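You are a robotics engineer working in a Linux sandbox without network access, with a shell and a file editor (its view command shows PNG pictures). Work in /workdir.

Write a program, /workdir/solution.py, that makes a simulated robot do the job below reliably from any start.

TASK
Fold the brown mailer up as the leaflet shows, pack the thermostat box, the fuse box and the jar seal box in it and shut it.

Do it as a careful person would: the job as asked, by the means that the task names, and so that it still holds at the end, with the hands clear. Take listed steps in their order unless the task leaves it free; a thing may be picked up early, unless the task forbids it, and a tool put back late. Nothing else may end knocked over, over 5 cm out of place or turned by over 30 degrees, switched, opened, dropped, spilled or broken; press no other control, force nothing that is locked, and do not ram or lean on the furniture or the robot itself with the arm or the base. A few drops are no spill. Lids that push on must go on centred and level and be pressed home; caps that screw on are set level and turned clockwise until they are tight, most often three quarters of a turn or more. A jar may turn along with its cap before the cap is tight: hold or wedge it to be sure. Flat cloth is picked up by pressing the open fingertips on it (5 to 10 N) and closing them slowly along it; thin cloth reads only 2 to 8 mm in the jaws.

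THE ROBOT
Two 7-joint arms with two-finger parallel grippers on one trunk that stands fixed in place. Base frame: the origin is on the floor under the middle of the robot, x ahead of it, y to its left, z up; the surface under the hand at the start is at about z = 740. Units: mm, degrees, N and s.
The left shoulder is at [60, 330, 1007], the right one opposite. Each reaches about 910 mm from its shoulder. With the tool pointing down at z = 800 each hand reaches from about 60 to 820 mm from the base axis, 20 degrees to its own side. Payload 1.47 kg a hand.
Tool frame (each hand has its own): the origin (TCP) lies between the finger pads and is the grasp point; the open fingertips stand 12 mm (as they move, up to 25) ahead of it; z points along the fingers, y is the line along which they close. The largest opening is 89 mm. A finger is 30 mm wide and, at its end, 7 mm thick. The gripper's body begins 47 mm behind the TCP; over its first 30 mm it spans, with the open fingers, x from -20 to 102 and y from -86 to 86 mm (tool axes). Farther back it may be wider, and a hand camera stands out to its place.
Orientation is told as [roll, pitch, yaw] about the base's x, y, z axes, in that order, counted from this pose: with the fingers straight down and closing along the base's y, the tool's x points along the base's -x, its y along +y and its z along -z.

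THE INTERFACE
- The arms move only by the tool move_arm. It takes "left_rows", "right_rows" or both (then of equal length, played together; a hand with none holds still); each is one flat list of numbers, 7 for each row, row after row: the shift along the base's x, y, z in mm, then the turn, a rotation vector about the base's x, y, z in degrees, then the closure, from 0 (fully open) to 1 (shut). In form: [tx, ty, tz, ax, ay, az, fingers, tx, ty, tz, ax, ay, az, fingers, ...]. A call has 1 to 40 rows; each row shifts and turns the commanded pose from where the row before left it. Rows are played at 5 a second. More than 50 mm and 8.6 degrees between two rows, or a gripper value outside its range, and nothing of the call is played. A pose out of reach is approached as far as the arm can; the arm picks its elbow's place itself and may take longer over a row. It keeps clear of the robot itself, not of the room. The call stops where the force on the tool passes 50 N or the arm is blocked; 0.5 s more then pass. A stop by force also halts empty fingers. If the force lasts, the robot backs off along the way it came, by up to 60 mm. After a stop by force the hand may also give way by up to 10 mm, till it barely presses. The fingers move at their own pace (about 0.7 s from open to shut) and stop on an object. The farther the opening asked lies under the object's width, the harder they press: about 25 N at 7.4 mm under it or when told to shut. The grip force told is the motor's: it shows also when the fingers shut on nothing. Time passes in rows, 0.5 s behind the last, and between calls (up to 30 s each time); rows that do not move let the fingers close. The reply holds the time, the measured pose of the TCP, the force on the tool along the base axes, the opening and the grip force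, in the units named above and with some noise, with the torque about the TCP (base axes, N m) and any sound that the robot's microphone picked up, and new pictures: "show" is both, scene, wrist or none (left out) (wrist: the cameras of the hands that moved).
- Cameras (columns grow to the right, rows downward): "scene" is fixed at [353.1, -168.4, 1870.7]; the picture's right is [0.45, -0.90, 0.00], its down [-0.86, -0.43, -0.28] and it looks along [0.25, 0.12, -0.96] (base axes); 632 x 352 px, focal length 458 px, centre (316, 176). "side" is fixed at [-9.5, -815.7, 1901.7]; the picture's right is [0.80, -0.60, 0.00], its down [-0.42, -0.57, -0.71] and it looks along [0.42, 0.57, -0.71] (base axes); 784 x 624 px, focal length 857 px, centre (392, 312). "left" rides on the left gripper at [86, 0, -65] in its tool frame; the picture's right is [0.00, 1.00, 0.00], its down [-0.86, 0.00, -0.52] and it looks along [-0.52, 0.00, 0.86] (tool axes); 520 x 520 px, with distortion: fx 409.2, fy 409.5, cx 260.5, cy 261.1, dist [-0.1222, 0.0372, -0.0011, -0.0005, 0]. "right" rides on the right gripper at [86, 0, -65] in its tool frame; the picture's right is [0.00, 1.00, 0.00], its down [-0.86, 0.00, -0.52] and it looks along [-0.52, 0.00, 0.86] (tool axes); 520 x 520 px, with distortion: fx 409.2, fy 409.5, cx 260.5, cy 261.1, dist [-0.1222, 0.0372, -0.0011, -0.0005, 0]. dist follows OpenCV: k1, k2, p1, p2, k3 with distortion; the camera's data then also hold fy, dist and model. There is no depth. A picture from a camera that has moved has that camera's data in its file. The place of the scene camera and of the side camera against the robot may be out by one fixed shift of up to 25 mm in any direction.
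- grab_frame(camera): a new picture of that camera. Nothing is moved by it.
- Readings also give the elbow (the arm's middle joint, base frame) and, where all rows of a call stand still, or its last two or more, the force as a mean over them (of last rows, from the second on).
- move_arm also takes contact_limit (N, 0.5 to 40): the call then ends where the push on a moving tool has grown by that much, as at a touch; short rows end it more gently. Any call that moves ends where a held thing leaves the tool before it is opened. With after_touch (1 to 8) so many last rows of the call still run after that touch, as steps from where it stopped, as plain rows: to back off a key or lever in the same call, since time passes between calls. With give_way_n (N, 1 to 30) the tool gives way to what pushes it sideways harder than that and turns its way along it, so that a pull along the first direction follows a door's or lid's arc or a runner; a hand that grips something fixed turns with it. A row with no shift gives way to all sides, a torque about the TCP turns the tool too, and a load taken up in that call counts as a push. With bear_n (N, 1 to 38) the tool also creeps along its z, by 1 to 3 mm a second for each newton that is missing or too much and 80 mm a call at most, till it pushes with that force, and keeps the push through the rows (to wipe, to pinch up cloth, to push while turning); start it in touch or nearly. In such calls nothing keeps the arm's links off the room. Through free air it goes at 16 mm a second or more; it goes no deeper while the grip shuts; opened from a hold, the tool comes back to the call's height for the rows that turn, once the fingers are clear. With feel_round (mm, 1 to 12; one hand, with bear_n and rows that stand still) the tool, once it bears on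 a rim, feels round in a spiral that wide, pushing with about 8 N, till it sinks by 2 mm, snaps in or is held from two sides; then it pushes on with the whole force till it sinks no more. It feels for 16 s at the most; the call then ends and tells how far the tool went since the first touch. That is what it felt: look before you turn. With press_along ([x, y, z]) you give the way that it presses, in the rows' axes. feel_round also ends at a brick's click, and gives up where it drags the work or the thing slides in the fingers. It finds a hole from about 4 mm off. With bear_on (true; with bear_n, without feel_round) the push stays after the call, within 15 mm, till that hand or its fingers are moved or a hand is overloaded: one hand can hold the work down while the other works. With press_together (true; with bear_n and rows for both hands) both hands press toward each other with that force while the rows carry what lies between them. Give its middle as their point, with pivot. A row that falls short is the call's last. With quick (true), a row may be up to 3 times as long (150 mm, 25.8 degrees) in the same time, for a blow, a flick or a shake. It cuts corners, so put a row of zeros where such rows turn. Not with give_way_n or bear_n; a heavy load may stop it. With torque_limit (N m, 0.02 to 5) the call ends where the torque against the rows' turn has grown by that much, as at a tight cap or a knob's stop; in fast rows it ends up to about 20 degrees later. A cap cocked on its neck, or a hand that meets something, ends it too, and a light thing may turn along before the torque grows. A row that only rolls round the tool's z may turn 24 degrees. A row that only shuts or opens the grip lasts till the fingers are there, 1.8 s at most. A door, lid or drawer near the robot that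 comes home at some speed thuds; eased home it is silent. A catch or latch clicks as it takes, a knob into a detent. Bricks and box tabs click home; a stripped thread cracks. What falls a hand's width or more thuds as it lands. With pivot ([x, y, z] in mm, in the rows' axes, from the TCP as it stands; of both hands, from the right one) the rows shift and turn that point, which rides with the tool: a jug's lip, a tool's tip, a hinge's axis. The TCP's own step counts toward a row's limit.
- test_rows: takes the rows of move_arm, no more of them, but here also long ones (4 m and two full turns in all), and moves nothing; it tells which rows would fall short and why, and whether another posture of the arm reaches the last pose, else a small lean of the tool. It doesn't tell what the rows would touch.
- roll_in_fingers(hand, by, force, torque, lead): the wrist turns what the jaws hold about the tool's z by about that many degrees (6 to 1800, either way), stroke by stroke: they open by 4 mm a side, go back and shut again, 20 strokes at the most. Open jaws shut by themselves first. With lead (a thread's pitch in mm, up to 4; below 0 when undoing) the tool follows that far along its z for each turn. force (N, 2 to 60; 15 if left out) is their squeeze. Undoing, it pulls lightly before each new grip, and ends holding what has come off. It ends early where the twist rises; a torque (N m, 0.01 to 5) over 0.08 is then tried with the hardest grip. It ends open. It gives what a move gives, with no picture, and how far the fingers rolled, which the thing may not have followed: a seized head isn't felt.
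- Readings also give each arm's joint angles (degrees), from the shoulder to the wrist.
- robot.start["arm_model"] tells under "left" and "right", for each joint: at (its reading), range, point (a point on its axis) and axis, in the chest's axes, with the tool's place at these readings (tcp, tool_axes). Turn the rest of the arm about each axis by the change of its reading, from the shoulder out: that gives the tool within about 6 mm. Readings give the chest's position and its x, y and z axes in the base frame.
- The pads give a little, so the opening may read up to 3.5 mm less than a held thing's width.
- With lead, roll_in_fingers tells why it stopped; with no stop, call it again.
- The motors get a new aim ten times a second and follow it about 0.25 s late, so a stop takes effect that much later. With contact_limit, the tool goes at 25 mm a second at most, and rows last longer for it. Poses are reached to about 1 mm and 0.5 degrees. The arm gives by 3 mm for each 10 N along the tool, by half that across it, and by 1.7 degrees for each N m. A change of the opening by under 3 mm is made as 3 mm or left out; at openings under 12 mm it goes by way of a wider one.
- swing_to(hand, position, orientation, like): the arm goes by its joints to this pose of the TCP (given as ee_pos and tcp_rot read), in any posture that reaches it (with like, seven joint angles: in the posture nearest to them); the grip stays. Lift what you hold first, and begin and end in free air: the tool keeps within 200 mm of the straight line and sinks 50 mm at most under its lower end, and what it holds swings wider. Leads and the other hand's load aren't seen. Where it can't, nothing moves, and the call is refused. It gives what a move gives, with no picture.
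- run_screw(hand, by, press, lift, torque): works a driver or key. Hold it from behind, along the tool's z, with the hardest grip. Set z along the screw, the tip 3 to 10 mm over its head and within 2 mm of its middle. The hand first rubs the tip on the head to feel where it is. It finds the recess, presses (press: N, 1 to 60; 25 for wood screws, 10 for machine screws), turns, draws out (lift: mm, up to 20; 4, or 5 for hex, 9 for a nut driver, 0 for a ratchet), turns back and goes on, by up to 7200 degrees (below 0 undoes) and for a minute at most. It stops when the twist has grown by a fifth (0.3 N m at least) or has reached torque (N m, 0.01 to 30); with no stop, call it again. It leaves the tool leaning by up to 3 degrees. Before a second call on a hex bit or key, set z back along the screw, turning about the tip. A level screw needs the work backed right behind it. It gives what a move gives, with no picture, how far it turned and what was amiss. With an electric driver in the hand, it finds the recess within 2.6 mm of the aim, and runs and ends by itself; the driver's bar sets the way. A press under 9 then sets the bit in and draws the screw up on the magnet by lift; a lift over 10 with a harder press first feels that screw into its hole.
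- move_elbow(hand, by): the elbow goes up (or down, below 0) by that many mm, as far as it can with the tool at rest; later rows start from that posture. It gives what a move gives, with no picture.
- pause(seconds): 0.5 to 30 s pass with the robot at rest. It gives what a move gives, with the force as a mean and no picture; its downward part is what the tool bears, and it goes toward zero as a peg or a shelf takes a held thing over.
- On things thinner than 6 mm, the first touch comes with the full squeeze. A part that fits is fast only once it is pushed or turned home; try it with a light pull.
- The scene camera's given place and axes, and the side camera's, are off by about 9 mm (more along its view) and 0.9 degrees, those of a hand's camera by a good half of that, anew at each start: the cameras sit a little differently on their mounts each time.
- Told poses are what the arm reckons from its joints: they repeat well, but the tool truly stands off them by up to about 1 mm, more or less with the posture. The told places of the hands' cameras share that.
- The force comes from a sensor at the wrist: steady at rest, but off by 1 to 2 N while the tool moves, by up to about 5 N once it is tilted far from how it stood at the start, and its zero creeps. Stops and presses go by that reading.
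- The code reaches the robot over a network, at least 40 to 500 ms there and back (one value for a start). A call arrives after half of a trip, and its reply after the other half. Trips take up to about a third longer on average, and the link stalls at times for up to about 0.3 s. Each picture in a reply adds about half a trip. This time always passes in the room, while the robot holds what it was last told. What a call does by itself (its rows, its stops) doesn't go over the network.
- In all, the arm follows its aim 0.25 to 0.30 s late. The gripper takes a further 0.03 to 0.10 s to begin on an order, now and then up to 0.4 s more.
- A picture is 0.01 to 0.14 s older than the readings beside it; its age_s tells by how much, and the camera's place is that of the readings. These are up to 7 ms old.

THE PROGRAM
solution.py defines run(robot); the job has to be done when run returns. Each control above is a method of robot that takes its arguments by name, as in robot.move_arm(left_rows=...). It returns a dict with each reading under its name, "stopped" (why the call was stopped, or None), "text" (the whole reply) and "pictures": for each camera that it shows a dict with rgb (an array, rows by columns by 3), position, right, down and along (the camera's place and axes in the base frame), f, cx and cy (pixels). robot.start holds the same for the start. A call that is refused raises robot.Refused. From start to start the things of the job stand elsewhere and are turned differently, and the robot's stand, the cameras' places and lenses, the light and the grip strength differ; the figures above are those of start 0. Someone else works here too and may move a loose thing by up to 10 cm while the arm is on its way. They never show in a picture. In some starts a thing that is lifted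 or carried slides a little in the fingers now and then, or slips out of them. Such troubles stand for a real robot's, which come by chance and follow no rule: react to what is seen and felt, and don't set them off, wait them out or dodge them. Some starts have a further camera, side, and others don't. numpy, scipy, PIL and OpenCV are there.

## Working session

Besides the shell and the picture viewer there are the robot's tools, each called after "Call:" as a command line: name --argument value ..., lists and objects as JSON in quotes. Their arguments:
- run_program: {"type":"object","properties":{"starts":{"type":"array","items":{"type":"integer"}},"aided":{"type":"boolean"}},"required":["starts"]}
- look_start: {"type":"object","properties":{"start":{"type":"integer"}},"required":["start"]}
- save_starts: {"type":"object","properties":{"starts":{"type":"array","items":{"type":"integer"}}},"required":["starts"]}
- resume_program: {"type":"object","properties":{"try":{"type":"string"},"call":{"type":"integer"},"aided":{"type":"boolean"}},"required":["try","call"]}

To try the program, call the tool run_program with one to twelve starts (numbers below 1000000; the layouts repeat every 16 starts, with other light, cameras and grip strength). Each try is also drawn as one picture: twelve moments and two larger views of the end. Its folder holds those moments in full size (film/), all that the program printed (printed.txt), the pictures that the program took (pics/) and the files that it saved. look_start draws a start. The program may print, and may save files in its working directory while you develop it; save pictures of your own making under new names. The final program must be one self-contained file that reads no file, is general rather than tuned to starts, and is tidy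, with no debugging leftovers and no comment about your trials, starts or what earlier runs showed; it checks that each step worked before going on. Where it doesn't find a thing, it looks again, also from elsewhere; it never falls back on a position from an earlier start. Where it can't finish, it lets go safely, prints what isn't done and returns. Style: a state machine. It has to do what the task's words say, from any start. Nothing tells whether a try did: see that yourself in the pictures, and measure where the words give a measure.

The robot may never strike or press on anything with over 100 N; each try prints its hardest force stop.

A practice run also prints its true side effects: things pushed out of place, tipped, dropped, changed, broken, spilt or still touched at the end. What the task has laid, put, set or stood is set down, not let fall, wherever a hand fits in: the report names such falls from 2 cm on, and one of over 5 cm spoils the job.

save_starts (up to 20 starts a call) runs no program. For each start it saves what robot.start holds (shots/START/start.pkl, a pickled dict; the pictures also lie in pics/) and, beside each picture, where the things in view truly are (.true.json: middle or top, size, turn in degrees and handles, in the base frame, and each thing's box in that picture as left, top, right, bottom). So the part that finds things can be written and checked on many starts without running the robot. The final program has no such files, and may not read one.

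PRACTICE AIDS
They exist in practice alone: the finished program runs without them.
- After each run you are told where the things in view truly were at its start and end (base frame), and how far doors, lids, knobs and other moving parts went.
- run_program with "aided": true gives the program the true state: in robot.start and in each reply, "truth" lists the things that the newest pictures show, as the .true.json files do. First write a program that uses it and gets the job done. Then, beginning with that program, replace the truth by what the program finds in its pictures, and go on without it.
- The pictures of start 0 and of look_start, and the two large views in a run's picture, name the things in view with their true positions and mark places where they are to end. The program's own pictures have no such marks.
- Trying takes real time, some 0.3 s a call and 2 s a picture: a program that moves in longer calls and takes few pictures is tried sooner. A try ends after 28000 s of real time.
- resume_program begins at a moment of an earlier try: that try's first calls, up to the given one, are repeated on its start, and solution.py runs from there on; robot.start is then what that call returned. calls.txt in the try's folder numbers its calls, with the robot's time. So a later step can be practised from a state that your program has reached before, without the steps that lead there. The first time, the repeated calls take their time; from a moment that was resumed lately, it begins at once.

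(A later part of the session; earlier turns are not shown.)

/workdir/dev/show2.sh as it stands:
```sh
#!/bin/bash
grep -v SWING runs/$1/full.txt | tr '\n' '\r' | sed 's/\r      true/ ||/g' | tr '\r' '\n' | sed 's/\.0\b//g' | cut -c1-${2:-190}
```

```bash
cd /workdir && dev/show2.sh 077_start5
```

```text
STATE back_wall t=165 #77 
    see p1 sl [560.3 205.4  20.5] err [-0.7 -0.6  0.5] 0.96 
pinch t=190 #88 l [131.   89.1  10.9] F [-2.2 -2.3  0.4] gap 3.2 
124 t=198 #89 l [10.1 95.7 77.2] F [ 6.9 -1.3  2.8] gap 6.5  || ([553, 208, 747], 23) B=110 F=97 LID=-12 eLF=-15 eRF=-15 wL=-14
alone t=206 #94 l [ 6.4 95.2 75.1] F [ 0.5 -0.3  0.8] gap 3.2  || ([533, 195, 744], 27) B=91 F=84 LID=4 eLF=-15 eRF=-15 wL=-22
back t=209 #96 l [-30.4  92.2  53.9] F [-0.2  0.7  4.6] gap 3.6  || ([521, 196, 741], 15) B=135 F=83 eLB=-4 eLF=-15 eRF=-15 wL=-36
back t=211 #98 l [-31.6  92.3  52.5] F [ 0.8  1.8 12.6] gap 4  || ([521, 196, 741], 15) B=137 F=83 eLB=-3 eLF=-15 eRF=-15 wL=-35
back t=213 #100 l [-32.8  92.6  51.2] F [ 1.3  2.3 17.2] gap 5  || ([521, 196, 741], 15) B=138 F=83 eLB=-5 eLF=-15 eRF=-15 wL=-34
back t=216 #102 l [-34.5  92.9  49.7] F [ 2.4  4.1 22.2] gap 6.8  || ([521, 196, 741], 15) B=139 F=83 eLB=-9 eLF=-15 eRF=-15 wL=-32
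back t=218 #104 l [-36.3  93.1  47.2] F [ 2.   5.7 26.6] gap 7.6  || ([521, 196, 741], 15) B=142 F=83 LID=-4 eLB=-14 eLF=-15 eRF=-15 wL=-31
back t=220 #106 l [-38.1  93.1  44.7] F [ 4.9  5.1 28.7] gap 8.3  || ([521, 196, 741], 15) B=144 F=83 LID=-5 eLB=-20 eLF=-15 eRF=-15 wL=-30
back t=222 #108 l [-39.4  93.1  43.1] F [ 5.3  6.4 36. ] gap 9.4  || ([521, 196, 741], 15) B=145 F=83 LID=-6 eLB=-24 eLF=-15 eRF=-15 wL=-29
back pressed t=222 #109 l [-39.4  93.1  43.1] F [ 5.3  6.4 36. ] gap 9.4  || ([521, 196, 741], 15) B=146 F=83 LID=-6 eLB=-24 eLF=-15 eRF=-15 wL=-29
88 t=228 #111 l [41.9 94.7 84.4] F [ 0.2 -0.4 -0.1] gap 3.2  || ([580, 202, 751], 40) B=76 F=83 eLB=-6 eLF=-15 eRF=-15 wL=-13
    see p14 slr [574.2 197.5  44.6] err [0.2 0.5 0.6] 0.88 B=78 eLB=-11/-6 wL=-13
exp: the back wall has sprung back
The mailer is folded, packed and shut.
```

```bash
cd /workdir && wc -l src/*.py && cat src/e_fold.py
```

```text
  135 src/a_geometry.py
  273 src/b_hands.py
  171 src/c_1fit.py
  133 src/c_2eyes.py
  107 src/c_3eyes.py
  175 src/d_job.py
  178 src/e_fold.py
  133 src/f_pack.py
   83 src/g_lid.py
  224 src/h_states.py
 1612 total


# ---------------------------------------------------------------------------------- the tray

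UPRIGHT = 72.0

# The back wall's fold, with the lid's and the wing's that keep the hand clear of the rest, and how
# far the hand leads: it has to draw the wall over, since a push along the lid slips in the fingers.
BACK_ARC = [(0, 0, 42, 0), (30, 2, 35, 0), (60, 2, 22, 5), (90, -5, 5, 10), (112, -17, -8, 10),
            (124, -25, -17, 10), (142, -12, -34, 15), (153, -14, -42, 16)]

# Where the inner finger's tip goes to raise a straight side wall or a curled one, and then to
# roll it in: v, w, lean, opening.
RAISE_STRAIGHT = [(196, 11, 50, 0), (188, 47, 50, 0), (166, 76, 50, 0), (139, 93, 50, 0), (112, 102, 50, 0),
                  (86, 102, 50, 0), (70, 96, 45, 0), (63, 90, 33, 58)]
RAISE_CURLED = [(150, 80, 50, 70), (100, 80, 45, 70), (66, 79, 35, 66)]
ROLL_IN = [(55, 76, 26, 60), (51, 62, 24, 58), (52, 49, 19, 50), (58, 38, 10, 42), (67, 29, 2, 33),
           (78, 26, 0, 22)]

# The folds of a side wall's outer half, top and inner half: flat, raised, curled and home.
SIDE_PARTS = 'outer', 'top', 'inner'
SIDE_FOLDS = [(0, 0, 0), (25, 0, 0), (47, 0, 0), (49, 30, 3), (51, 57, 37), (90, 94, 85)]


def round_wall(side, v, w, lean, gap):
    """The pose of a hand that reaches round a side wall, by the tip of its inner finger."""
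    axes = turn(U, -side * lean) @ upright(180, 180, 20)
    return drawn_back(pad_on(vec(0, side * v, w), axes, gap, side * V), 5)


class Folding(Moves):
    """Set the tray up. Card springs back, so each crease is bent well past where it is to stay."""

    def crease_front_wall(self, hand):
        """Get under the front wall beyond the table's edge and push it over with shut fingers."""
        def push(angle):
            reach = 58.7 if angle < 50 else np.interp(angle, [50, 90], [41.7, 45.0])
            point = panel_point('front', {'front': angle}, -49 - reach, -25, -CARD / 2)
            return back_on(point, upright(90, 180, 40), U, 17 if angle < 50 else 0)

        below = shifted(push(0), -10 * W)
        hand.travel(shifted(below, vec(-25, 0, 50)), 120)
        hand.move(shifted(below, -25 * U), below, step=8)
        hand.tare()
        hand.move(*[push(angle) for angle in np.arange(0, 151, 5.0)], hold=2)
        for _ in range(8):
            u, _, w = hand.measured.tip
            missing = azimuth((u + 49, w - CARD / 2)) - 30.5
            self.note(f'front {153 - missing:.0f}', hand)  # DEV
            if missing < 2 or np.linalg.norm(hand.force) > 30:
                break
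            hand.shift(vec(0.45, 0, -0.9) * min(missing, 5), step=1.5, hold=2)
        hand.move(*[push(angle) for angle in np.arange(140, 59, -10.0)])
        hand.shift(vec(-15, 0, 60))
        self.eyes.state.update({'front': 86.0, ('front ear', LEFT): -18.0, ('front ear', RIGHT): -18.0})

    def scoop_wing(self, hand, holder):
        """Get a finger under the left wing, raise it and pinch it."""
        wing, lying = ('wing', LEFT), self.eyes.fold('back') < 12
        axes, shift = panel_pose('lid', {} if lying else self.eyes.state)
        tool = panel_pose(wing, {wing: 42})[0] @ upright(180, 90, 90)

        def at(point, gap=50.0):
            return pad_on(axes @ point + shift, axes @ tool, gap, axes @ -V)

        level = holder.pose
        hand.travel(at(vec(132, 146, 25 if lying else 0)), 100)
        if lying:
            holder.move(turned(level, U, 8, vec(0, -93, 0)), step=3, hold=1)
        hand.move(*[at(vec(132, v, 8 if lying else -4)) for v in (140, 104)], step=6)
        if lying:
            holder.move(level, step=3)
        under = panel_point(wing, {wing: 42}, 132, 95, -CARD / 2)
        hand.move(at(under), at(under, 14.0), step=4)
        self.pinch(hand, at(panel_point(wing, {wing: 42}, 132, 95), 0.0))

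    def crease_back_wall(self, hand, holder):
        """Lead the back wall over by the lid's wing, and press it down toward the bottom."""
        def grip(wall):
            lid, flap, lead = along(BACK_ARC, wall)
            folds = {'back': wall, 'lid': lid, ('wing', LEFT): flap}
            axes = panel_pose(('wing', LEFT), folds)[0] @ upright(180, 90, 90)
            return Pose(panel_point(('wing', LEFT), folds, 132, 95) - lead * U, axes, 0.0)

        def arc(first, last):
            return [grip(wall) for wall in np.linspace(first, last, int(abs(last - first) / 4) + 2)[1:]]

        hand.tare()
        self.scoop_wing(hand, holder)
        hand.move(*arc(self.eyes.fold('back'), 124), hold=1)
        self.note('124', hand, True)  # DEV
        require(hand.opening > 1.2, 'the wing has slipped out of the fingers')
        # The lid is to come over the front wall. From here on the back wall props itself.
        self.let_go(holder)
        holder.shift(-50 * U)
        self.note('alone', hand, True)  # DEV
        hand.move(*arc(124, 152), hold=2)
        for _ in range(10):
            self.note('back', hand, True)  # DEV
            if hand.measured.tip[2] < 34 or np.linalg.norm(hand.force) > 35:
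                break
            hand.shift(vec(-3, 0, -4), step=1.5, hold=2)
        self.note('back pressed', hand, True)  # DEV
        hand.move(*arc(152, 88), hold=1)
        self.note('88', hand, True)  # DEV
        self.release(hand, 40.0, 70.0)
        self.eyes.state.update({'back': 88.0, 'lid': -7.0, ('wing', LEFT): -6.0, ('back ear', LEFT): -30.0})

    def fold_ear(self, hand, end):
        """Sweep an ear round its hinge with one finger and squeeze it to its wall."""
        way = 1 if end == 'back' else -1
        out = hand.side * (112 if end == 'back' else 90)
        axes = upright(out, out, 58)

        def at(inward, outward, gap=50.0):
            corner = vec(way * (49 - inward), hand.side * (90 + outward), 0)
            tip = pad_on(corner - 15 * axes[:, 0], axes, gap, way * U).tip
            return Pose(vec(*tip[:2], 20), axes, gap)

        cos, sin = cos_sin(min(self.eyes.fold((end + ' ear', hand.side)), -10))
        first = 46 * sin - 27
        hand.travel(at(first, 58), 20 if hand.pose.tip[2] < 40 else 90)
        hand.move(at(first, 46 * cos - 19), step=15)
        hand.move(at(-14, 27), at(6, 21), at(17, 11), at(21, 0), step=7, hold=4)
        bent = hand.force
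        hand.move(at(21, -24), step=7)
        hand.move(at(11, -24, 20.0 if end == 'back' else 13.0), step=4, hold=3)
        hand.move(at(21, -24), step=6, hold=1)
        hand.move(at(21, 8), at(10, 64), step=15, hold=4)
        print('   ear', end, bent - hand.force)  # DEV
        require(hand.side * (bent - hand.force)[1] > 0.4, f'the {end} ear was not felt')
        self.eyes.state[end + ' ear', hand.side] = 85.0

    def roll_side_wall(self, hand, holder):
        """Raise a side wall and roll its inner half in over the ears."""
        side = hand.side
        if self.eyes.fold(('top', side)) > 45:
            raising = [round_wall(side, *key) for key in RAISE_CURLED]
            hand.travel(raising[0], 110)
        else:
            raising, level = [round_wall(side, *key) for key in RAISE_STRAIGHT], holder.pose
            hand.travel(shifted(raising[0], vec(0, side * 40, 25)), 110)
            holder.move(turned(level, U, side * 10, vec(0, -side * 94, 0)), step=3, hold=1)
            hand.move(shifted(raising[0], side * 30 * V), raising[0], step=8)
            holder.move(level, step=3)
        hand.move(*raising[1:], *[round_wall(side, *key) for key in ROLL_IN], step=6, hold=1)

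    def lock_side_wall(self, hand):
        """Squeeze a rolled side wall and press it down till its tab clicks into the bottom."""
        side, heard = hand.side, len(self.rig.sounds)
        shut, pivot = round_wall(side, 90, 26, 0, 0), vec(0, side * 95, 26)
        for _ in range(3):
            if hand.pose.tip[2] > 50:
                hand.travel(drawn_back(shut._replace(gap=30.0), 55), 90)
                hand.move(shut._replace(gap=30.0), step=12)
            hand.move(shut, step=4, hold=3)
            for _ in range(3):
                # Rolling the jaws lifts the inner half, so that its tab slides on over the bottom.
                hand.move(turned(shut, U, -side * 10, pivot), step=3, hold=2)
                hand.move(turned(shut, U, side * 5, pivot), step=3, hold=2)
                self.note('rolled', hand, True)  # DEV
                if hand.opening < 12.5:
                    break
            require(6 < hand.opening < 12.5, 'the inner wall does not lie against the outer one')
            self.release(hand, 30.0, 55.0)
            hand.move(Pose(vec(-4, side * 87, 76), shut.axes, 0.0), hold=2)
            self.note('released', hand, True)  # DEV
            hand.tare()
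            require(hand.touch(-20 * W, 3.0), 'the side wall does not stand')
            self.note('touched', hand, True)  # DEV
            hand.bear(-W, 18.0, hold=6)
            self.note('pressed', hand, True)  # DEV
            hand.lift_off(40 * W)
            self.note('lifted', hand, True)  # DEV
            if any('click' in sound for sound in self.rig.sounds[heard:]):
                self.eyes.state.update({(part, side): 90.0 for part in SIDE_PARTS + ('front ear', 'back ear')})
                return
        raise StepFailed('the side wall does not click home')
```

```bash
cd /workdir && cat src/h_states.py src/d_job.py; cat dev/exp.py; ls runs | tail -20
```

```text
# ---------------------------------------------------------------------------------- the job

class Job(Folding, Packing, Closing):
    """The state machine. Each state does one step, checks it and names the state to follow."""

    def __init__(self, robot):
        super().__init__(robot)
        self.packed = set()

    def run(self, state='survey'):
        tries, failed = Counter(), False
        while state != 'done':
            tries[state, len(self.packed)] += 1
            if tries[state, len(self.packed)] > (7 if state == 'pack' else 4):
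                self.back_off()
                print(f"Not done: {state.replace('_', ' ')} and the steps after it.")
                return
            try:
                self.note('STATE ' + state)  # DEV
                if failed and state != 'survey':
                    self.look(self.left, self.right, unsure=self.at_stake(state))
                state, failed = getattr(self, state)(), False
            except (StepFailed, self.rig.robot.Refused) as trouble:
                print(f"{state.replace('_', ' ')}: {trouble}")
                failed = True
                self.back_off()
        print('The mailer is folded, packed and shut.')

    def at_stake(self, state):
        """For each part that a state folds, the sets of folds that it may have."""
        side = LEFT if 'left' in state else RIGHT
        if state.endswith('_side'):
            return [[{(part, side): fold for part, fold in zip(SIDE_PARTS, folds)} for folds in SIDE_FOLDS]]
        if state.endswith('_ears'):
            return [[{('back ear', side): fold} for fold in (-60, -45, -30, -15, 0, 20, 45, 85)]]
        names = {'front_wall': ['front'], 'back_wall': ['back', ('wing', LEFT)], 'tuck': ['tuck'],
                 'wing': [('wing', side)], 'shut': ['lid', 'tuck']}
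        return [[{name: fold} for fold in np.arange(-10, 101, 5.0)]
                for word, its in names.items() if word in state for name in its]

    def back_off(self):
        """Let go of everything and take both hands out of the way."""
        for hand in (self.right, self.left):
            try:
                hand.take_measured_pose()
                if hand.holds and abs(hand.opening - hand.holds) < 4:
                    hand.touch(-hand.pose.tip[2] * W, 3.0, step=3.0)
                hand.holds = 0
                hand.try_move(hand.pose._replace(gap=min(hand.opening + 20, FULL_GAP)), hold=1)
                hand.try_move(drawn_back(hand.pose, 70), step=15)
                self.park(hand)
            except (StepFailed, self.rig.robot.Refused) as trouble:
                print(f'backing off: {trouble}')
        self.holding.clear()

    def check(self, state, *hands):
        """Look at the folds that a state has changed."""
        self.look(*hands, unsure=self.at_stake(state))

    def stands(self, name, angle=UPRIGHT):
        return self.eyes.fold(name) > angle

    def survey(self):
        eyes = self.eyes
        if not eyes.find_blank(eyes.view('scene')):
            self.park(self.left)
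            self.park(self.right)
            if not eyes.find_blank(eyes.view('scene')):
                self.left.wander(looking_at(vec(30, 0, 0), upright(60), 520), 230)
                require(eyes.find_blank(eyes.view('left')), 'the blank was not found')
        views = []
        for hand, rolls, lean in ((self.left, (40, 120, 200), 15), (self.right, (285, 185, 85), 25)):
            target = vec(50, hand.side * 60, 0)
            outward = azimuth(target - self.rig.frame.from_base(hand.shoulder))
            for roll in rolls:
                hand.wander(looking_at(target, upright(outward + roll, outward + 180, lean), 340), 150)
                views.append(eyes.view(hand.name))
            self.park(hand)
        eyes.calibrate(views + [eyes.view('scene')])
        if not eyes.board:
            eyes.find_board(self.view_from_above(self.rig.frame.from_base(vec(eyes.edge + 200, -170, TABLE))))
        require(eyes.board, 'the board with the small boxes was not found')
        return 'slide_to_edge'

    def slide_to_edge(self):
        for within in (6, 6, 9):
            if self.lies_at(*self.edge_place(), within):
                break
            self.drag(self.left, *self.edge_place())
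            self.look(self.left)
        require(self.lies_at(*self.edge_place(), 12), "the blank does not follow to the table's edge")
        return 'front_wall'

    def front_wall(self):
        if not self.stands('front'):
            self.look(self.left, self.right)
            self.approach(self.left, Pose(vec(22, 35, 25), upright(180, 90, 30), 0.0), 60)
            self.pin(self.left)
            if not self.lies_at(*self.edge_place(), 14):
                self.left.lift_off(70 * W)
                return 'slide_to_edge'
            self.crease_front_wall(self.right)
            self.check('front_wall', self.right)
            require(self.stands('front'), 'the front wall has sprung back')
            self.hold_front_wall(self.right)
            self.left.lift_off(70 * W)
            self.left.travel(Pose(vec(100, 200, 100), upright(180), 50.0))
        return 'back_wall'

    def back_wall(self):
        if not self.stands('back', 80):
            self.hand_over(self.right)
            self.carry(self.right, *self.creasing_place())
            self.look(self.left)
            self.crease_back_wall(self.left, self.right)
            self.check('back_wall', self.left, self.right)
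            require(self.stands('back', 80), 'the back wall has sprung back')
        return 'right_ears'

    def ears(self, hand):
        holder = self.other(hand)
        self.hand_over(holder)
        self.carry(holder, *(self.folding_place() if hand is self.left else self.folding_place(3, 18)))
        self.check(hand.name + '_ears', hand)
        for end in ('back', 'front'):
            if not self.stands((end + ' ear', hand.side), 55):
                self.fold_ear(hand, end)
        self.check(hand.name + '_ears', hand)
        require(self.stands(('back ear', hand.side), 55), 'the back ear has sprung back')

    def right_ears(self):
        self.ears(self.right)
        return 'left_ears'

    def left_ears(self):
        self.ears(self.left)
        return 'left_side'

    def side(self, hand):
        holder = self.other(hand)
        if self.holding.get(holder) != 'front':
            self.hand_over(holder)
            self.carry(holder, *self.folding_place())
        self.look(hand)
        if not self.stands(('outer', hand.side), 82):
            self.roll_side_wall(hand, holder)
        self.lock_side_wall(hand)
        self.check(hand.name + '_side', hand)
        require(self.stands(('outer', hand.side), 82), 'the side wall has sprung back')

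    def left_side(self):
        self.side(self.left)
        return 'right_side'

    def right_side(self):
        self.side(self.right)
        return 'slide_to_boxes'

    def slide_to_boxes(self):
        self.hand_over(self.left)
        self.carry(self.left, *self.packing_place())
        self.let_go(self.left)
        self.look(self.left, self.right)
        return 'pack'

    def pack(self):
        """Put one small box into the tray, or first to a place where it can be taken across."""
        boxes = self.find_boxes([name for name in ITEMS if name not in self.packed])
        self.packed |= {name for name, box in boxes.items() if self.in_tray(box)}
        waiting = {name: box for name, box in boxes.items() if name not in self.packed}
        if waiting:
            grip = self.choose_grip(waiting)
            if not self.pick(grip, waiting.pop(grip.name)):
                print(f'pack: the {grip.name} is not where it was seen')
            elif grip.across:
                self.put_in(grip.name, grip.lean)
                self.packed.add(grip.name)
            else:
                self.bring_nearer(grip.lean, [frame_of(box).origin for box in waiting.values()])
        return 'pack' if len(self.packed) < len(ITEMS) else 'tuck'

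    def tuck(self):
        if not self.stands('tuck', 50):
            self.hold_side_wall(self.left)
            self.look(self.right)
            self.crease_tuck(self.right)
            self.check('tuck', self.right)
            require(self.stands('tuck', 50), 'the tuck flap has sprung back')
        return 'right_wing'

    def wing(self, hand):
        if not self.stands(('wing', hand.side), 78):
            self.hold_side_wall(self.other(hand))
            self.let_go(hand)
            self.look(hand)
            self.fold_wing(hand)
            self.check(hand.name + '_wing', hand)
            require(self.stands(('wing', hand.side), 78), 'the wing has sprung back')

    def right_wing(self):
        self.wing(self.right)
        return 'left_wing'

    def left_wing(self):
        self.wing(self.left)
        return 'shut'

    def shut(self):
        self.let_go(self.right)
        self.look(self.left, self.right)
        if self.stands('lid', 70):
            self.left.travel(on_lid(60, 40, 0, 64.0), 130)
        else:
            self.lead_lid_in(self.left)
        self.press_lid(self.left)
        self.check('shut', self.left, self.right)
        require(self.stands('lid', 76), 'the lid does not stay shut')
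        return 'done'


def run(robot):
    Job(robot).run()


# ---------------------------------------------------------------------------------- shared moves

def along(stops, at):
    """Interpolate a table whose first column rises."""
    stops = np.array(stops, float)
    return [np.interp(at, stops[:, 0], column) for column in stops.T[1:]]


def require(condition, complaint):
    if not condition:
        raise StepFailed(complaint)


BLANK_RIM = np.vstack(MAILER.placed({'x': 0, 'y': 0, 'z': 0, 'heading': 0})[0])
WALLED_RIM = BLANK_RIM[np.abs(BLANK_RIM[:, 0]) < 52]
TRAY_RIM = prism([(-52, -96), (52, -122), (52, 122), (-52, 96)], 0, 0, 10.0)[0]


class Moves:
    """What all steps need: to look, to hold the mailer and to slide it over the table."""

    def __init__(self, robot):
        self.rig = Rig(robot)
        self.left, self.right = self.rig.left, self.rig.right
        self.eyes = Eyes(self.rig)
        self.holding = {}

    def other(self, hand):
        return self.right if hand is self.left else self.left

    def park(self, hand):
        frame = self.rig.frame
        tip = frame.from_base(vec(420, hand.side * 540, TABLE + 250))
        hand.wander(Pose(tip, frame.axes.T @ upright(180 + 90 * hand.side), FULL_GAP), 230)

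    def look(self, *hands, unsure=()):
        """Look at the mailer from its sides with these hands, and from farther off if need be."""
        for distance, lean in ((400, 65), (500, 40)):
            for hand in hands:
                out = 96 if hand is self.left else -112
                hand.wander(looking_at(vec(25, 0, 50), upright(out, out, lean), distance), 130)
                hand.unwind()
            if self.eyes.locate(*hands, unsure=unsure):
                return
        raise StepFailed('the mailer was not recognised')

    def approach(self, hand, pose, height):
        """Go to a pose near the mailer, and go after it if it has been moved meanwhile."""
        for _ in range(3):
            hand.travel(pose, height)
            require(self.eyes.locate(hand), 'the mailer is not where it was')
            if np.linalg.norm(hand.pose.tip - pose.tip) < 6:
                return hand.move(pose)
            hand.move(drawn_back(hand.pose, 50))
            self.look(hand)
        raise StepFailed('the mailer keeps moving')

    def pinch(self, hand, pose, layers=1):
        """Shut the fingers at a pose, and make sure that they hold so many layers of card."""
        def got_it():
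            return abs(hand.opening - 3.1 * layers) < 0.9 + 0.9 * layers

        hand.move(pose._replace(gap=0.0), step=4, hold=3)
        if not got_it():
            self.note('late pinch', hand)  # DEV
            hand.wait(1.0)
        self.note('pinch', hand)  # DEV
        require(got_it(), f'the {hand.name} hand has not got the card')

    def release(self, hand, gap=36.0, by=45.0):
        hand.move(hand.pose._replace(gap=gap), hold=1)
        hand.move(drawn_back(hand.pose, by))

    def let_go(self, hand):
        """Let go of the wall that a hand holds, if any, and make room on its side."""
        wall = self.holding.pop(hand, None)
        if wall:
            self.release(hand)
            hand.shift(vec(-40, hand.side * 140, 40))

    def hold_front_wall(self, hand):
        """Pinch the front wall from the front and set it upright."""
        def grip(fold, gap=0.0):
            axes = turn(W, -hand.side * 22) @ upright(180 + 90 * hand.side, 180, 90)
            return Pose(panel_point('front', {'front': fold}, -79, hand.side * 30),
                        panel_pose('front', {'front': fold})[0] @ axes, gap)

        if self.holding.get(hand) == 'front':
            return
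        fold = np.clip(self.eyes.fold('front'), 70, 90)
        self.approach(hand, drawn_back(grip(fold, 46.0), 55), 85)
        hand.move(grip(fold, 46.0), step=12)
        self.pinch(hand, grip(fold))
        hand.move(*[grip(angle) for angle in np.linspace(fold, 89, 4)[1:]], hold=1)
        self.holding[hand] = 'front'
        self.eyes.state['front'] = 88.0

    def hold_side_wall(self, hand):
        if self.holding.get(hand) == 'side':
            return
        self.let_go(hand)
        grip = Pose(vec(-6, hand.side * 89.6, 45), upright(180, 180, 40), 36.0)
        self.approach(hand, drawn_back(grip, 60), 0)
        hand.move(grip, step=12)
        self.pinch(hand, grip, 3)
        self.holding[hand] = 'side'

    def hand_over(self, hand):
        """Have this hand, and it alone, hold the front wall."""
        self.let_go(self.other(hand))
        self.hold_front_wall(hand)

    def clear_place(self, x, y, heading, rim, margin):
        """The first place from this one leftward at which a rim keeps off the board."""
        while distance_to(self.eyes.board, Frame(x, y, TABLE, heading).to_base(rim)).min() < margin:
            y += 5
        return x, y, heading

    def edge_place(self):
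        """Where the front wall stands out over the table's edge."""
        return self.clear_place(self.eyes.edge + 67, 200, 12, BLANK_RIM, 15)

    def creasing_place(self):
        return self.clear_place(max(555, self.eyes.edge + 66), 205, 20, BLANK_RIM, 32)

    def folding_place(self, heading=15, margin=32):
        return self.clear_place(max(555, self.eyes.edge + 42), 205, heading, WALLED_RIM, margin)

    def packing_place(self):
        return self.clear_place(max(570, self.eyes.edge + 62), 115, 3, TRAY_RIM, 28)

    def way_of_mailer(self, hand, x, y, heading, step):
        """The poses of a hand that takes the mailer along to a place."""
        frame = self.rig.frame
        spin, goal = wrap(heading - frame.heading), frame.from_base(vec(x, y, TABLE))
        count = int(np.ceil(max(np.linalg.norm(goal) / step, 3.5 * abs(spin) / step, 1)))
        return [shifted(turned(hand.pose, W, k * spin), k * goal) for k in np.linspace(0, 1, count + 1)[1:]]

    def lies_at(self, x, y, heading, within=7.0):
        frame = self.rig.frame
        return (np.hypot(*(frame.origin[:2] - (x, y))) < within
                and abs(wrap(frame.heading - heading)) < within / 2)

    def carry(self, hand, x, y, heading):
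        """Slide the mailer over the table by the wall that the hand holds."""
        if not self.lies_at(x, y, heading):
            hand.move(*self.way_of_mailer(hand, x, y, heading, 12), hold=1)
            self.rig.frame = Frame(x, y, TABLE, heading)
        require(hand.opening > 1.2, f'the wall has slipped out of the {hand.name} hand')

    def drag(self, hand, x, y, heading):
        """Slide the flat blank with the open fingertips pressed on it, first clear of the board."""
        self.approach(hand, Pose(vec(15, 145, 25), upright(180), FULL_GAP), 100)
        require(hand.touch(-30 * W, 3.0, step=2.5), 'the card is not under the fingers')
        hand.bear(-W, 18.0, hold=5)
        frame = self.rig.frame
        for place in ((frame.origin[0], max(y, frame.origin[1]), frame.heading), (x, y, heading)):
            if not self.lies_at(*place):
                hand.bear(-W, 18.0, *self.way_of_mailer(hand, *place, 8), hold=2)
                lag = (hand.pose.tip - hand.measured.tip) * (U + V)
                hand.bear(-W, 18.0, shifted(hand.pose, lag), hold=2)
                self.rig.frame = Frame(*place[:2], TABLE, place[2])
        hand.lift_off(60 * W)

    def pin(self, hand):
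        """Press the card under the shut fingertips on the table and keep it so."""
        hand.tare()
        require(hand.touch(-30 * W, 4.0, step=2.5), 'the card is not under the fingers')
        for _ in range(2):
            hand.bear(-W, 22.0, hold=4)
            hand.shift(0.7 * hand.force * (U + V), step=2.0)
        hand.bear(-W, 22.0, hold=4, bear_on=True)
        self.note('pin', hand)  # DEV
_s=Job.back_wall
def f(s):
    try: _s(s)
    except StepFailed as e: print('exp:',e)
    return 'done'
Job.back_wall=f
063_start2
064_start2
065_start2
066_start4
067_start2
068_start4
069_start4
070_start4
071_start1
071_start2
071_start3
071_start4
071_start5
071_start6
072_start6
073_start6
074_start5
075_start5
076_start5
077_start5
```

```bash
cd /workdir && cat src/a_geometry.py src/b_hands.py; cat build.sh
```

```text
"""Fold a FEFCO 0427 mailer, pack three small boxes into it and shut it.

Places are given in the mailer's frame unless told otherwise: u runs from the front wall to the
back wall, v to the left and w up from the table, with the origin under the middle of the bottom.
Units are mm, degrees and N.
"""
import itertools
import re
from collections import Counter, namedtuple

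import cv2
import numpy as np
from scipy import ndimage, optimize
from scipy.spatial.transform import Rotation


class StepFailed(Exception):
    """A step of the job did not work."""


# ---------------------------------------------------------------------------------- geometry

U, V, W = np.eye(3)
FINGERS_DOWN = np.diag([-1.0, 1.0, -1.0])
LEFT, RIGHT = 1, -1
TABLE = 740.0


def vec(*parts):
    return np.array(parts, float)


def unit(a):
    return np.asarray(a, float) / np.linalg.norm(a)


def cos_sin(angle):
    return np.cos(np.radians(angle)), np.sin(np.radians(angle))


def wrap(angle, period=360.0):
    return (angle + period / 2) % period - period / 2


def azimuth(a):
    return np.degrees(np.arctan2(a[1], a[0]))


def turn(axis, angle):
    return Rotation.from_rotvec(unit(axis) * np.radians(angle)).as_matrix()


def upright(yaw, toward=0.0, lean=0.0):
    """Tool axes for fingers that point down, the gripper's body leaning toward an azimuth."""
    c, s = cos_sin(toward)
    return turn((-s, c, 0), lean) @ turn(W, yaw) @ FINGERS_DOWN


class Frame:
    """An upright frame that stands on the table."""

    def __init__(self, x, y, z, heading):
        self.origin = vec(x, y, z)
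        self.heading = wrap(heading)
        self.axes = turn(W, heading)

    def to_base(self, points):
        return np.asarray(points, float) @ self.axes.T + self.origin

    def from_base(self, points):
        return (np.asarray(points, float) - self.origin) @ self.axes


# ---------------------------------------------------------------------------------- the blank

CARD = 2.8
Panel = namedtuple('Panel', 'parent hinge outward outline')


def rectangle(u0, u1, v0, v1):
    return [(u0, v0), (u1, v0), (u1, v1), (u0, v1)]


def blank_panels():
    """The panels of the flat blank. Each folds upward about a line across its outward way."""
    ear = [(52, 90), (52, 133), (55, 136), (88, 136), (103, 111), (103.5, 90)]
    wing = [(108.5, 83), (110, 92), (116, 103), (124, 112), (134, 121), (145, 128), (154, 132.5),
            (174, 132.5), (178, 131), (192.5, 92), (194.5, 83)]
    inner = [(-46, 158), (-43.5, 215), (43.5, 215), (46, 158)]
    tuck = [(202.5, -78.3), (237, -78.3), (250, -73), (255, -60), (255, 60), (250, 73),
            (237, 78.3), (202.5, 78.3)]
    panels = {
        'bottom': Panel(None, None, None, rectangle(-49, 49, -93, 93)),
        'front': Panel('bottom', (-49, 0), -U, rectangle(-107.7, -49, -90, 90)),
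        'back': Panel('bottom', (49, 0), U, rectangle(49, 107.5, -90, 90)),
        'lid': Panel('back', (107.5, 0), U, rectangle(107.5, 202.5, -83, 83)),
        'tuck': Panel('lid', (202.5, 0), U, tuck),
    }
    for s in (LEFT, RIGHT):
        def side_panel(parent, hinge, outline, way=1):
            return Panel(parent, (0, s * hinge), s * V, [(way * u, s * v) for u, v in outline])
        panels['front ear', s] = side_panel('front', 90, ear, -1)
        panels['back ear', s] = side_panel('back', 90, ear)
        panels['outer', s] = side_panel('bottom', 93, rectangle(-51, 51, 93, 151.3))
        panels['top', s] = side_panel(('outer', s), 151.3, rectangle(-46, 46, 151.3, 158))
        panels['inner', s] = side_panel(('top', s), 158, inner)
        panels['wing', s] = side_panel('lid', 81, wing)
    return panels


PANELS = blank_panels()


def panel_pose(name, folds):
    """The turn and the shift that take a panel from the flat blank to its folded place."""
    panel = PANELS[name]
    if panel.parent is None:
        return np.eye(3), np.zeros(3)
    axes, shift = panel_pose(panel.parent, folds)
    hinge = vec(*panel.hinge, CARD / 2)
    fold = turn(np.cross(panel.outward, W), folds.get(name, 0.0))
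    return axes @ fold, shift + axes @ (hinge - fold @ hinge)


def panel_point(name, folds, u, v, above=0.0):
    """Where a point of the flat blank lies once it is folded; above is from the card's middle."""
    axes, shift = panel_pose(name, folds)
    return axes @ vec(u, v, CARD / 2 + above) + shift


# ---------------------------------------------------------------------------------- the contents

Kind = namedtuple('Kind', 'length width height slot')
ITEMS = {'thermostat box': Kind(76, 28, 17, 5), 'fuse box': Kind(46, 34, 16, 46),
         'jar seal box': Kind(50, 44, 16, -41)}


# ---------------------------------------------------------------------------------- the hands

FULL_GAP = 88.7
FINGER_END = 6.5
Pose = namedtuple('Pose', 'tip axes gap')
Pose.__doc__ = """The middle between the fingertips, the tool's axes and the opening."""


def tip_ahead(gap):
    """How far the fingertips stand ahead of the TCP at an opening."""
    return np.sqrt(55.0 ** 2 - (gap / 2 - 8.6) ** 2) - 30.0


def gripper_blocks(gap):
    """The ranges along the tool's axes of blocks that hold body, camera, fingers and their links."""
    half, tip = gap / 2, tip_ahead(gap)
    blocks = [((-58, 38), (-56, 56), (-150, -45)), ((0, 112), (-22, 22), (-110, -60))]
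    for s in (LEFT, RIGHT):
        blocks += [((-17, 17), (s * (half - 2), s * (half + 15)), (tip - 48, tip + 2)),
                   ((-20, 20), (s * (half + 5), s * (half + 46)), (tip - 85, tip - 38))]
    return np.sort(blocks, axis=2)


def meets(pose, points):
    """Whether the gripper at a pose would touch any of the points."""
    local = (points - pose.tip) @ pose.axes + vec(0, 0, tip_ahead(pose.gap))
    return any(((local > block[:, 0] - 3) & (local < block[:, 1] + 3)).all(1).any()
               for block in gripper_blocks(pose.gap))


def pad_on(point, axes, gap, push, depth=0.0):
    """The pose with the pad that faces along push on the point, that deep behind its tip."""
    facing = axes[:, 1] * np.sign(axes[:, 1] @ push)
    return Pose(point + facing * gap / 2 + axes[:, 2] * depth, axes, gap)


def back_on(point, axes, push, depth=0.0):
    """The pose of the shut fingers with the back of one on the point, that deep behind its tip."""
    facing = axes[:, 1] * np.sign(axes[:, 1] @ push)
    return Pose(point - facing * FINGER_END + axes[:, 2] * depth, axes, 0.0)


def shifted(pose, by):
    return pose._replace(tip=pose.tip + by)


def turned(pose, axis, angle, about=(0.0, 0.0, 0.0)):
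    spin = turn(axis, angle)
    return Pose(spin @ (pose.tip - about) + about, spin @ pose.axes, pose.gap)


def drawn_back(pose, by):
    return shifted(pose, -by * pose.axes[:, 2])


class Rig:
    """The robot, its latest reply and the frame in which poses are told."""

    def __init__(self, robot):
        self.robot = robot
        self.reply = robot.start
        self.frame = Frame(0, 0, TABLE, 0)
        self.left = Hand(self, 'left', LEFT)
        self.right = Hand(self, 'right', RIGHT)
        self.sounds = []

    def play(self, rows, **options):
        """Play rows for one hand or both. Returns why they ended early, or None, and in which row."""
        count = len(next(iter(rows.values())))
        for first in range(0, count, 40):
            flat = {hand.name + '_rows': [float(x) for row in its[first:first + 40] for x in row]
                    for hand, its in rows.items()}
            self.reply = self.robot.move_arm(**flat, **options)
            text = self.reply['text']
            self.sounds += [line for line in text.split('\n') if line.startswith('heard')]
            ended = self.reply['stopped'] or ('out of reach' if 'out of reach' in text else None)
            if ended:
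                for hand in rows:
                    hand.take_measured_pose()
                row = re.search(r'row (\d+)', ended)
                return ended, first + (int(row.group(1)) if row else 1)
        return None, count


class Hand:
    """One arm. It keeps the commanded pose, from which the rows of the next move start."""

    def __init__(self, rig, name, side):
        self.rig, self.name, self.side = rig, name, side
        self.shoulder = vec(60, side * 330, 1007)
        self.take_measured_pose()
        self.gap = self.opening if self.opening > 4 else 0.0
        self.zero = np.zeros(3)
        self.holds = 0

    def reading(self, what):
        return np.array(self.rig.reply[f'{self.name}_{what}'], float)

    def measured_axes(self):
        return Rotation.from_euler('xyz', self.reading('tcp_rot'), True).as_matrix() @ FINGERS_DOWN

    def take_measured_pose(self):
        self.tcp, self.axes = self.reading('ee_pos'), self.measured_axes()

    def in_frame(self, tcp, axes):
        frame = self.rig.frame
        tip = frame.from_base(tcp + tip_ahead(self.gap) * axes[:, 2])
        return Pose(tip, frame.axes.T @ axes, self.gap)

    @property
    def pose(self):
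        return self.in_frame(self.tcp, self.axes)

    @property
    def measured(self):
        return self.in_frame(self.reading('ee_pos'), self.measured_axes())

    @property
    def opening(self):
        return float(min(self.reading('finger_gap'), FULL_GAP))

    @property
    def force(self):
        """The force on the tool, counted from the last call of tare."""
        return (self.reading('wrist_force') - self.zero) @ self.rig.frame.axes

    def solids(self):
        """Convex solids in the base frame that hold the arm and its gripper."""
        tcp, axes = self.reading('ee_pos'), self.measured_axes()
        solids = [tcp + np.array(list(itertools.product(*block))) @ axes.T for block in gripper_blocks(self.opening)]
        ball = np.array([unit(way) for way in itertools.product((-1, 0, 1), repeat=3) if any(way)])
        joints = [self.shoulder, self.reading('elbow'), tcp - 250 * axes[:, 2], tcp - 150 * axes[:, 2]]
        for a, b, radius in zip(joints, joints[1:], (65, 82, 56)):
            solids += [centre + radius * ball for centre in np.linspace(a, b, 7)]
        return solids

    def tare(self):
        self.wait(0.4)
        self.zero = self.reading('wrist_force')

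    def rows(self, poses, step, hold=0, spin_step=8.0):
        """Rows that lead through the poses, and how many of them each pose took."""
        frame, rows, taken = self.rig.frame, [], []
        for pose in poses:
            axes = frame.axes @ pose.axes
            tcp = frame.to_base(pose.tip) - tip_ahead(pose.gap) * axes[:, 2]
            shift = tcp - self.tcp
            spin = Rotation.from_matrix(axes @ self.axes.T).as_rotvec(degrees=True)
            n = int(np.ceil(max(np.linalg.norm(shift) / step, np.linalg.norm(spin) / spin_step,
                                abs(pose.gap - self.gap) / 22.0, 1) - 1e-6))
            for gap in np.linspace(self.gap, pose.gap, n + 1)[1:]:
                rows.append([*shift / n, *spin / n, np.clip(1 - gap / FULL_GAP, 0, 1)])
            taken.append(n)
            self.tcp, self.axes, self.gap = tcp, axes, pose.gap
        rows += [[0] * 6 + [np.clip(1 - self.gap / FULL_GAP, 0, 1)]] * hold
        return rows, taken

    def try_move(self, *poses, step=45.0, hold=0, **options):
        """Go through the poses. Returns why the move ended early, or None.

        The robot also stops when a flap that only brushed the jaws leaves them: that is no reason.
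        """
        for _ in range(4):
            rows, taken = self.rows(poses, step, hold)
            ended, played = self.rig.play({self: rows}, **options)
            if self.holds or 'left the tool' not in (ended or ''):
                break
            poses = poses[min(np.searchsorted(np.cumsum(taken), played), len(poses) - 1):]
        return ended

    def move(self, *poses, **options):
        ended = self.try_move(*poses, **options)
        if ended:
            raise StepFailed(f'the {self.name} hand stopped: {ended}')

    def shift(self, by, **options):
        self.move(shifted(self.pose, by), **options)

    def lift_off(self, by):
        """Leave a pressed place."""
        self.shift(by, hold=1)
        self.take_measured_pose()

    def wait(self, seconds, **options):
        self.move(hold=int(np.ceil(seconds * 5)), **options)

    def set_gap(self, gap):
        self.move(self.pose._replace(gap=gap), hold=2)

    def touch(self, way, force=3.0, step=1.5):
        """Feel along a way. Returns whether something was met."""
        ended = self.try_move(shifted(self.pose, way), step=step, contact_limit=force)
        if ended == 'out of reach':
            raise StepFailed(f'the {self.name} hand cannot reach')
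        return ended is not None

    def bear(self, way, force, *poses, **options):
        """Press along a way with a force, while going through the poses if there are any."""
        way = self.rig.frame.axes @ unit(way)
        self.move(*poses, bear_n=force, press_along=[float(x) for x in way], **options)
        give = force * (0.15 + 0.15 * (way @ self.axes[:, 2]) ** 2)
        self.tcp = self.tcp + way * (way @ (self.reading('ee_pos') - self.tcp) + give)

    def lean_and_roll(self, pose):
        """A pose's lean as a rotation vector, and its roll from where the wrist has its stop."""
        frame = self.rig.frame
        back = -pose.axes[:, 2]
        across = np.cross(W, back)
        lean = across / max(np.linalg.norm(across), 1e-9) * np.arccos(np.clip(back[2], -1, 1))
        level = Rotation.from_rotvec(-lean).as_matrix() @ pose.axes
        wrist = pose.tip + 250 * back - frame.from_base(self.shoulder)
        return lean, azimuth(wrist) + (azimuth(-level[:, 0]) - azimuth(wrist)) % 360

    def way_to(self, goal, height):
        """Poses that lead to the goal over the given height, the wrist rolling the way it can."""
        start = self.pose
        a = vec(*start.tip[:2], max(height, start.tip[2]))
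        b = vec(*goal.tip[:2], max(height, goal.tip[2]))
        (lean_a, roll_a), (lean_b, roll_b) = self.lean_and_roll(start), self.lean_and_roll(goal)
        roll_b += 360 * np.round((self.bearing(start) - self.bearing(goal)
                                  + wrap(self.bearing(goal) - self.bearing(start))) / 360)
        count = int(np.ceil(max(np.linalg.norm(b - a) / 38, 1,
                                (abs(roll_b - roll_a) + np.degrees(np.linalg.norm(lean_b - lean_a))) / 7.8)))
        poses = [start._replace(tip=a)]
        for k in np.linspace(0, 1, count + 1)[1:]:
            lean = Rotation.from_rotvec(lean_a + k * (lean_b - lean_a)).as_matrix()
            poses.append(Pose(a + k * (b - a), lean @ upright(roll_a + k * (roll_b - roll_a)),
                              start.gap + k * (goal.gap - start.gap)))
        return poses + [goal]

    def bearing(self, pose):
        """The azimuth of the wrist as seen from the shoulder."""
        return azimuth(pose.tip - 250 * pose.axes[:, 2] - self.rig.frame.from_base(self.shoulder))

    def travel(self, goal, height=0.0):
        """Go to a pose in free air, and make up for what is left between it and the hand."""
        self.move(*self.way_to(goal, height), hold=2)
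        self.take_measured_pose()
        if np.linalg.norm(self.pose.tip - goal.tip) > 1.0:
            self.move(goal, hold=1)

    def wander(self, goal, height):
        """Go toward a pose that need not be met, as far as the arm reaches."""
        if np.linalg.norm(self.pose.tip - goal.tip) < 10 and np.allclose(self.pose.axes, goal.axes, atol=0.1):
            return
        ended = self.try_move(*self.way_to(goal, height), hold=2)
        if ended not in (None, 'out of reach'):
            raise StepFailed(f'the {self.name} hand stopped: {ended}')
        self.take_measured_pose()

    def unwind(self):
        """Turn the shoulder's joints back, with the tool at rest, if they have wound up."""
        joints, robot = self.reading('joint angles'), self.rig.robot
        bearing = self.bearing(self.pose) + self.rig.frame.heading
        if abs(joints[0] - bearing) < 60 and abs(joints[2]) < 60:
            return
        try:
            self.rig.reply = robot.swing_to(
                hand=self.name, position=self.reading('ee_pos').tolist(),
                orientation=self.reading('tcp_rot').tolist(), like=[float(bearing), 10.0, 0.0, *joints[3:].tolist()])
        except robot.Refused as refusal:
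            print(f'the {self.name} arm keeps its posture: {refusal}')
        self.take_measured_pose()

    def reaches(self, poses):
        """Whether the arm could go through the poses."""
        state = self.tcp, self.axes, self.gap
        rows, _ = self.rows(poses[:-2][::int(np.ceil(len(poses) / 18))] + poses[-2:], 400.0, spin_step=90.0)
        self.tcp, self.axes, self.gap = state
        reply = self.rig.robot.test_rows(**{self.name + '_rows': [float(x) for row in rows for x in row]})
        return 'every row is in reach' in reply['text']
#!/bin/bash
# usage: [EXP=file] build.sh [final | RUN STATE [nth]]   -> solution.py
cd /workdir
if [ "$1" = final ]; then cat src/[a-h]_*.py | grep -v '# DEV' > solution.py
else cat src/[a-h]_*.py dev/harness.py $EXP > solution.py
python3 - "$@" >> solution.py <<'PY'
import sys,pickle,glob
if len(sys.argv)<3: print('RESUME=None')
else:
    d=glob.glob(f'/workdir/runs/{sys.argv[1]}*')[0]; f=glob.glob(d+'/**/log.pkl',recursive=True)[0]
    e=[e for e in pickle.load(open(f,'rb')) if e[0]=='state' and e[1]==sys.argv[2]][int(sys.argv[3]) if len(sys.argv)>3 else 0]
    print('RESUME=',repr(pickle.dumps(e))); print('resume',d,'after move',e[2],file=sys.stderr)
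PY
fi
python3 -c "import ast;ast.parse(open('/workdir/solution.py').read())"
```

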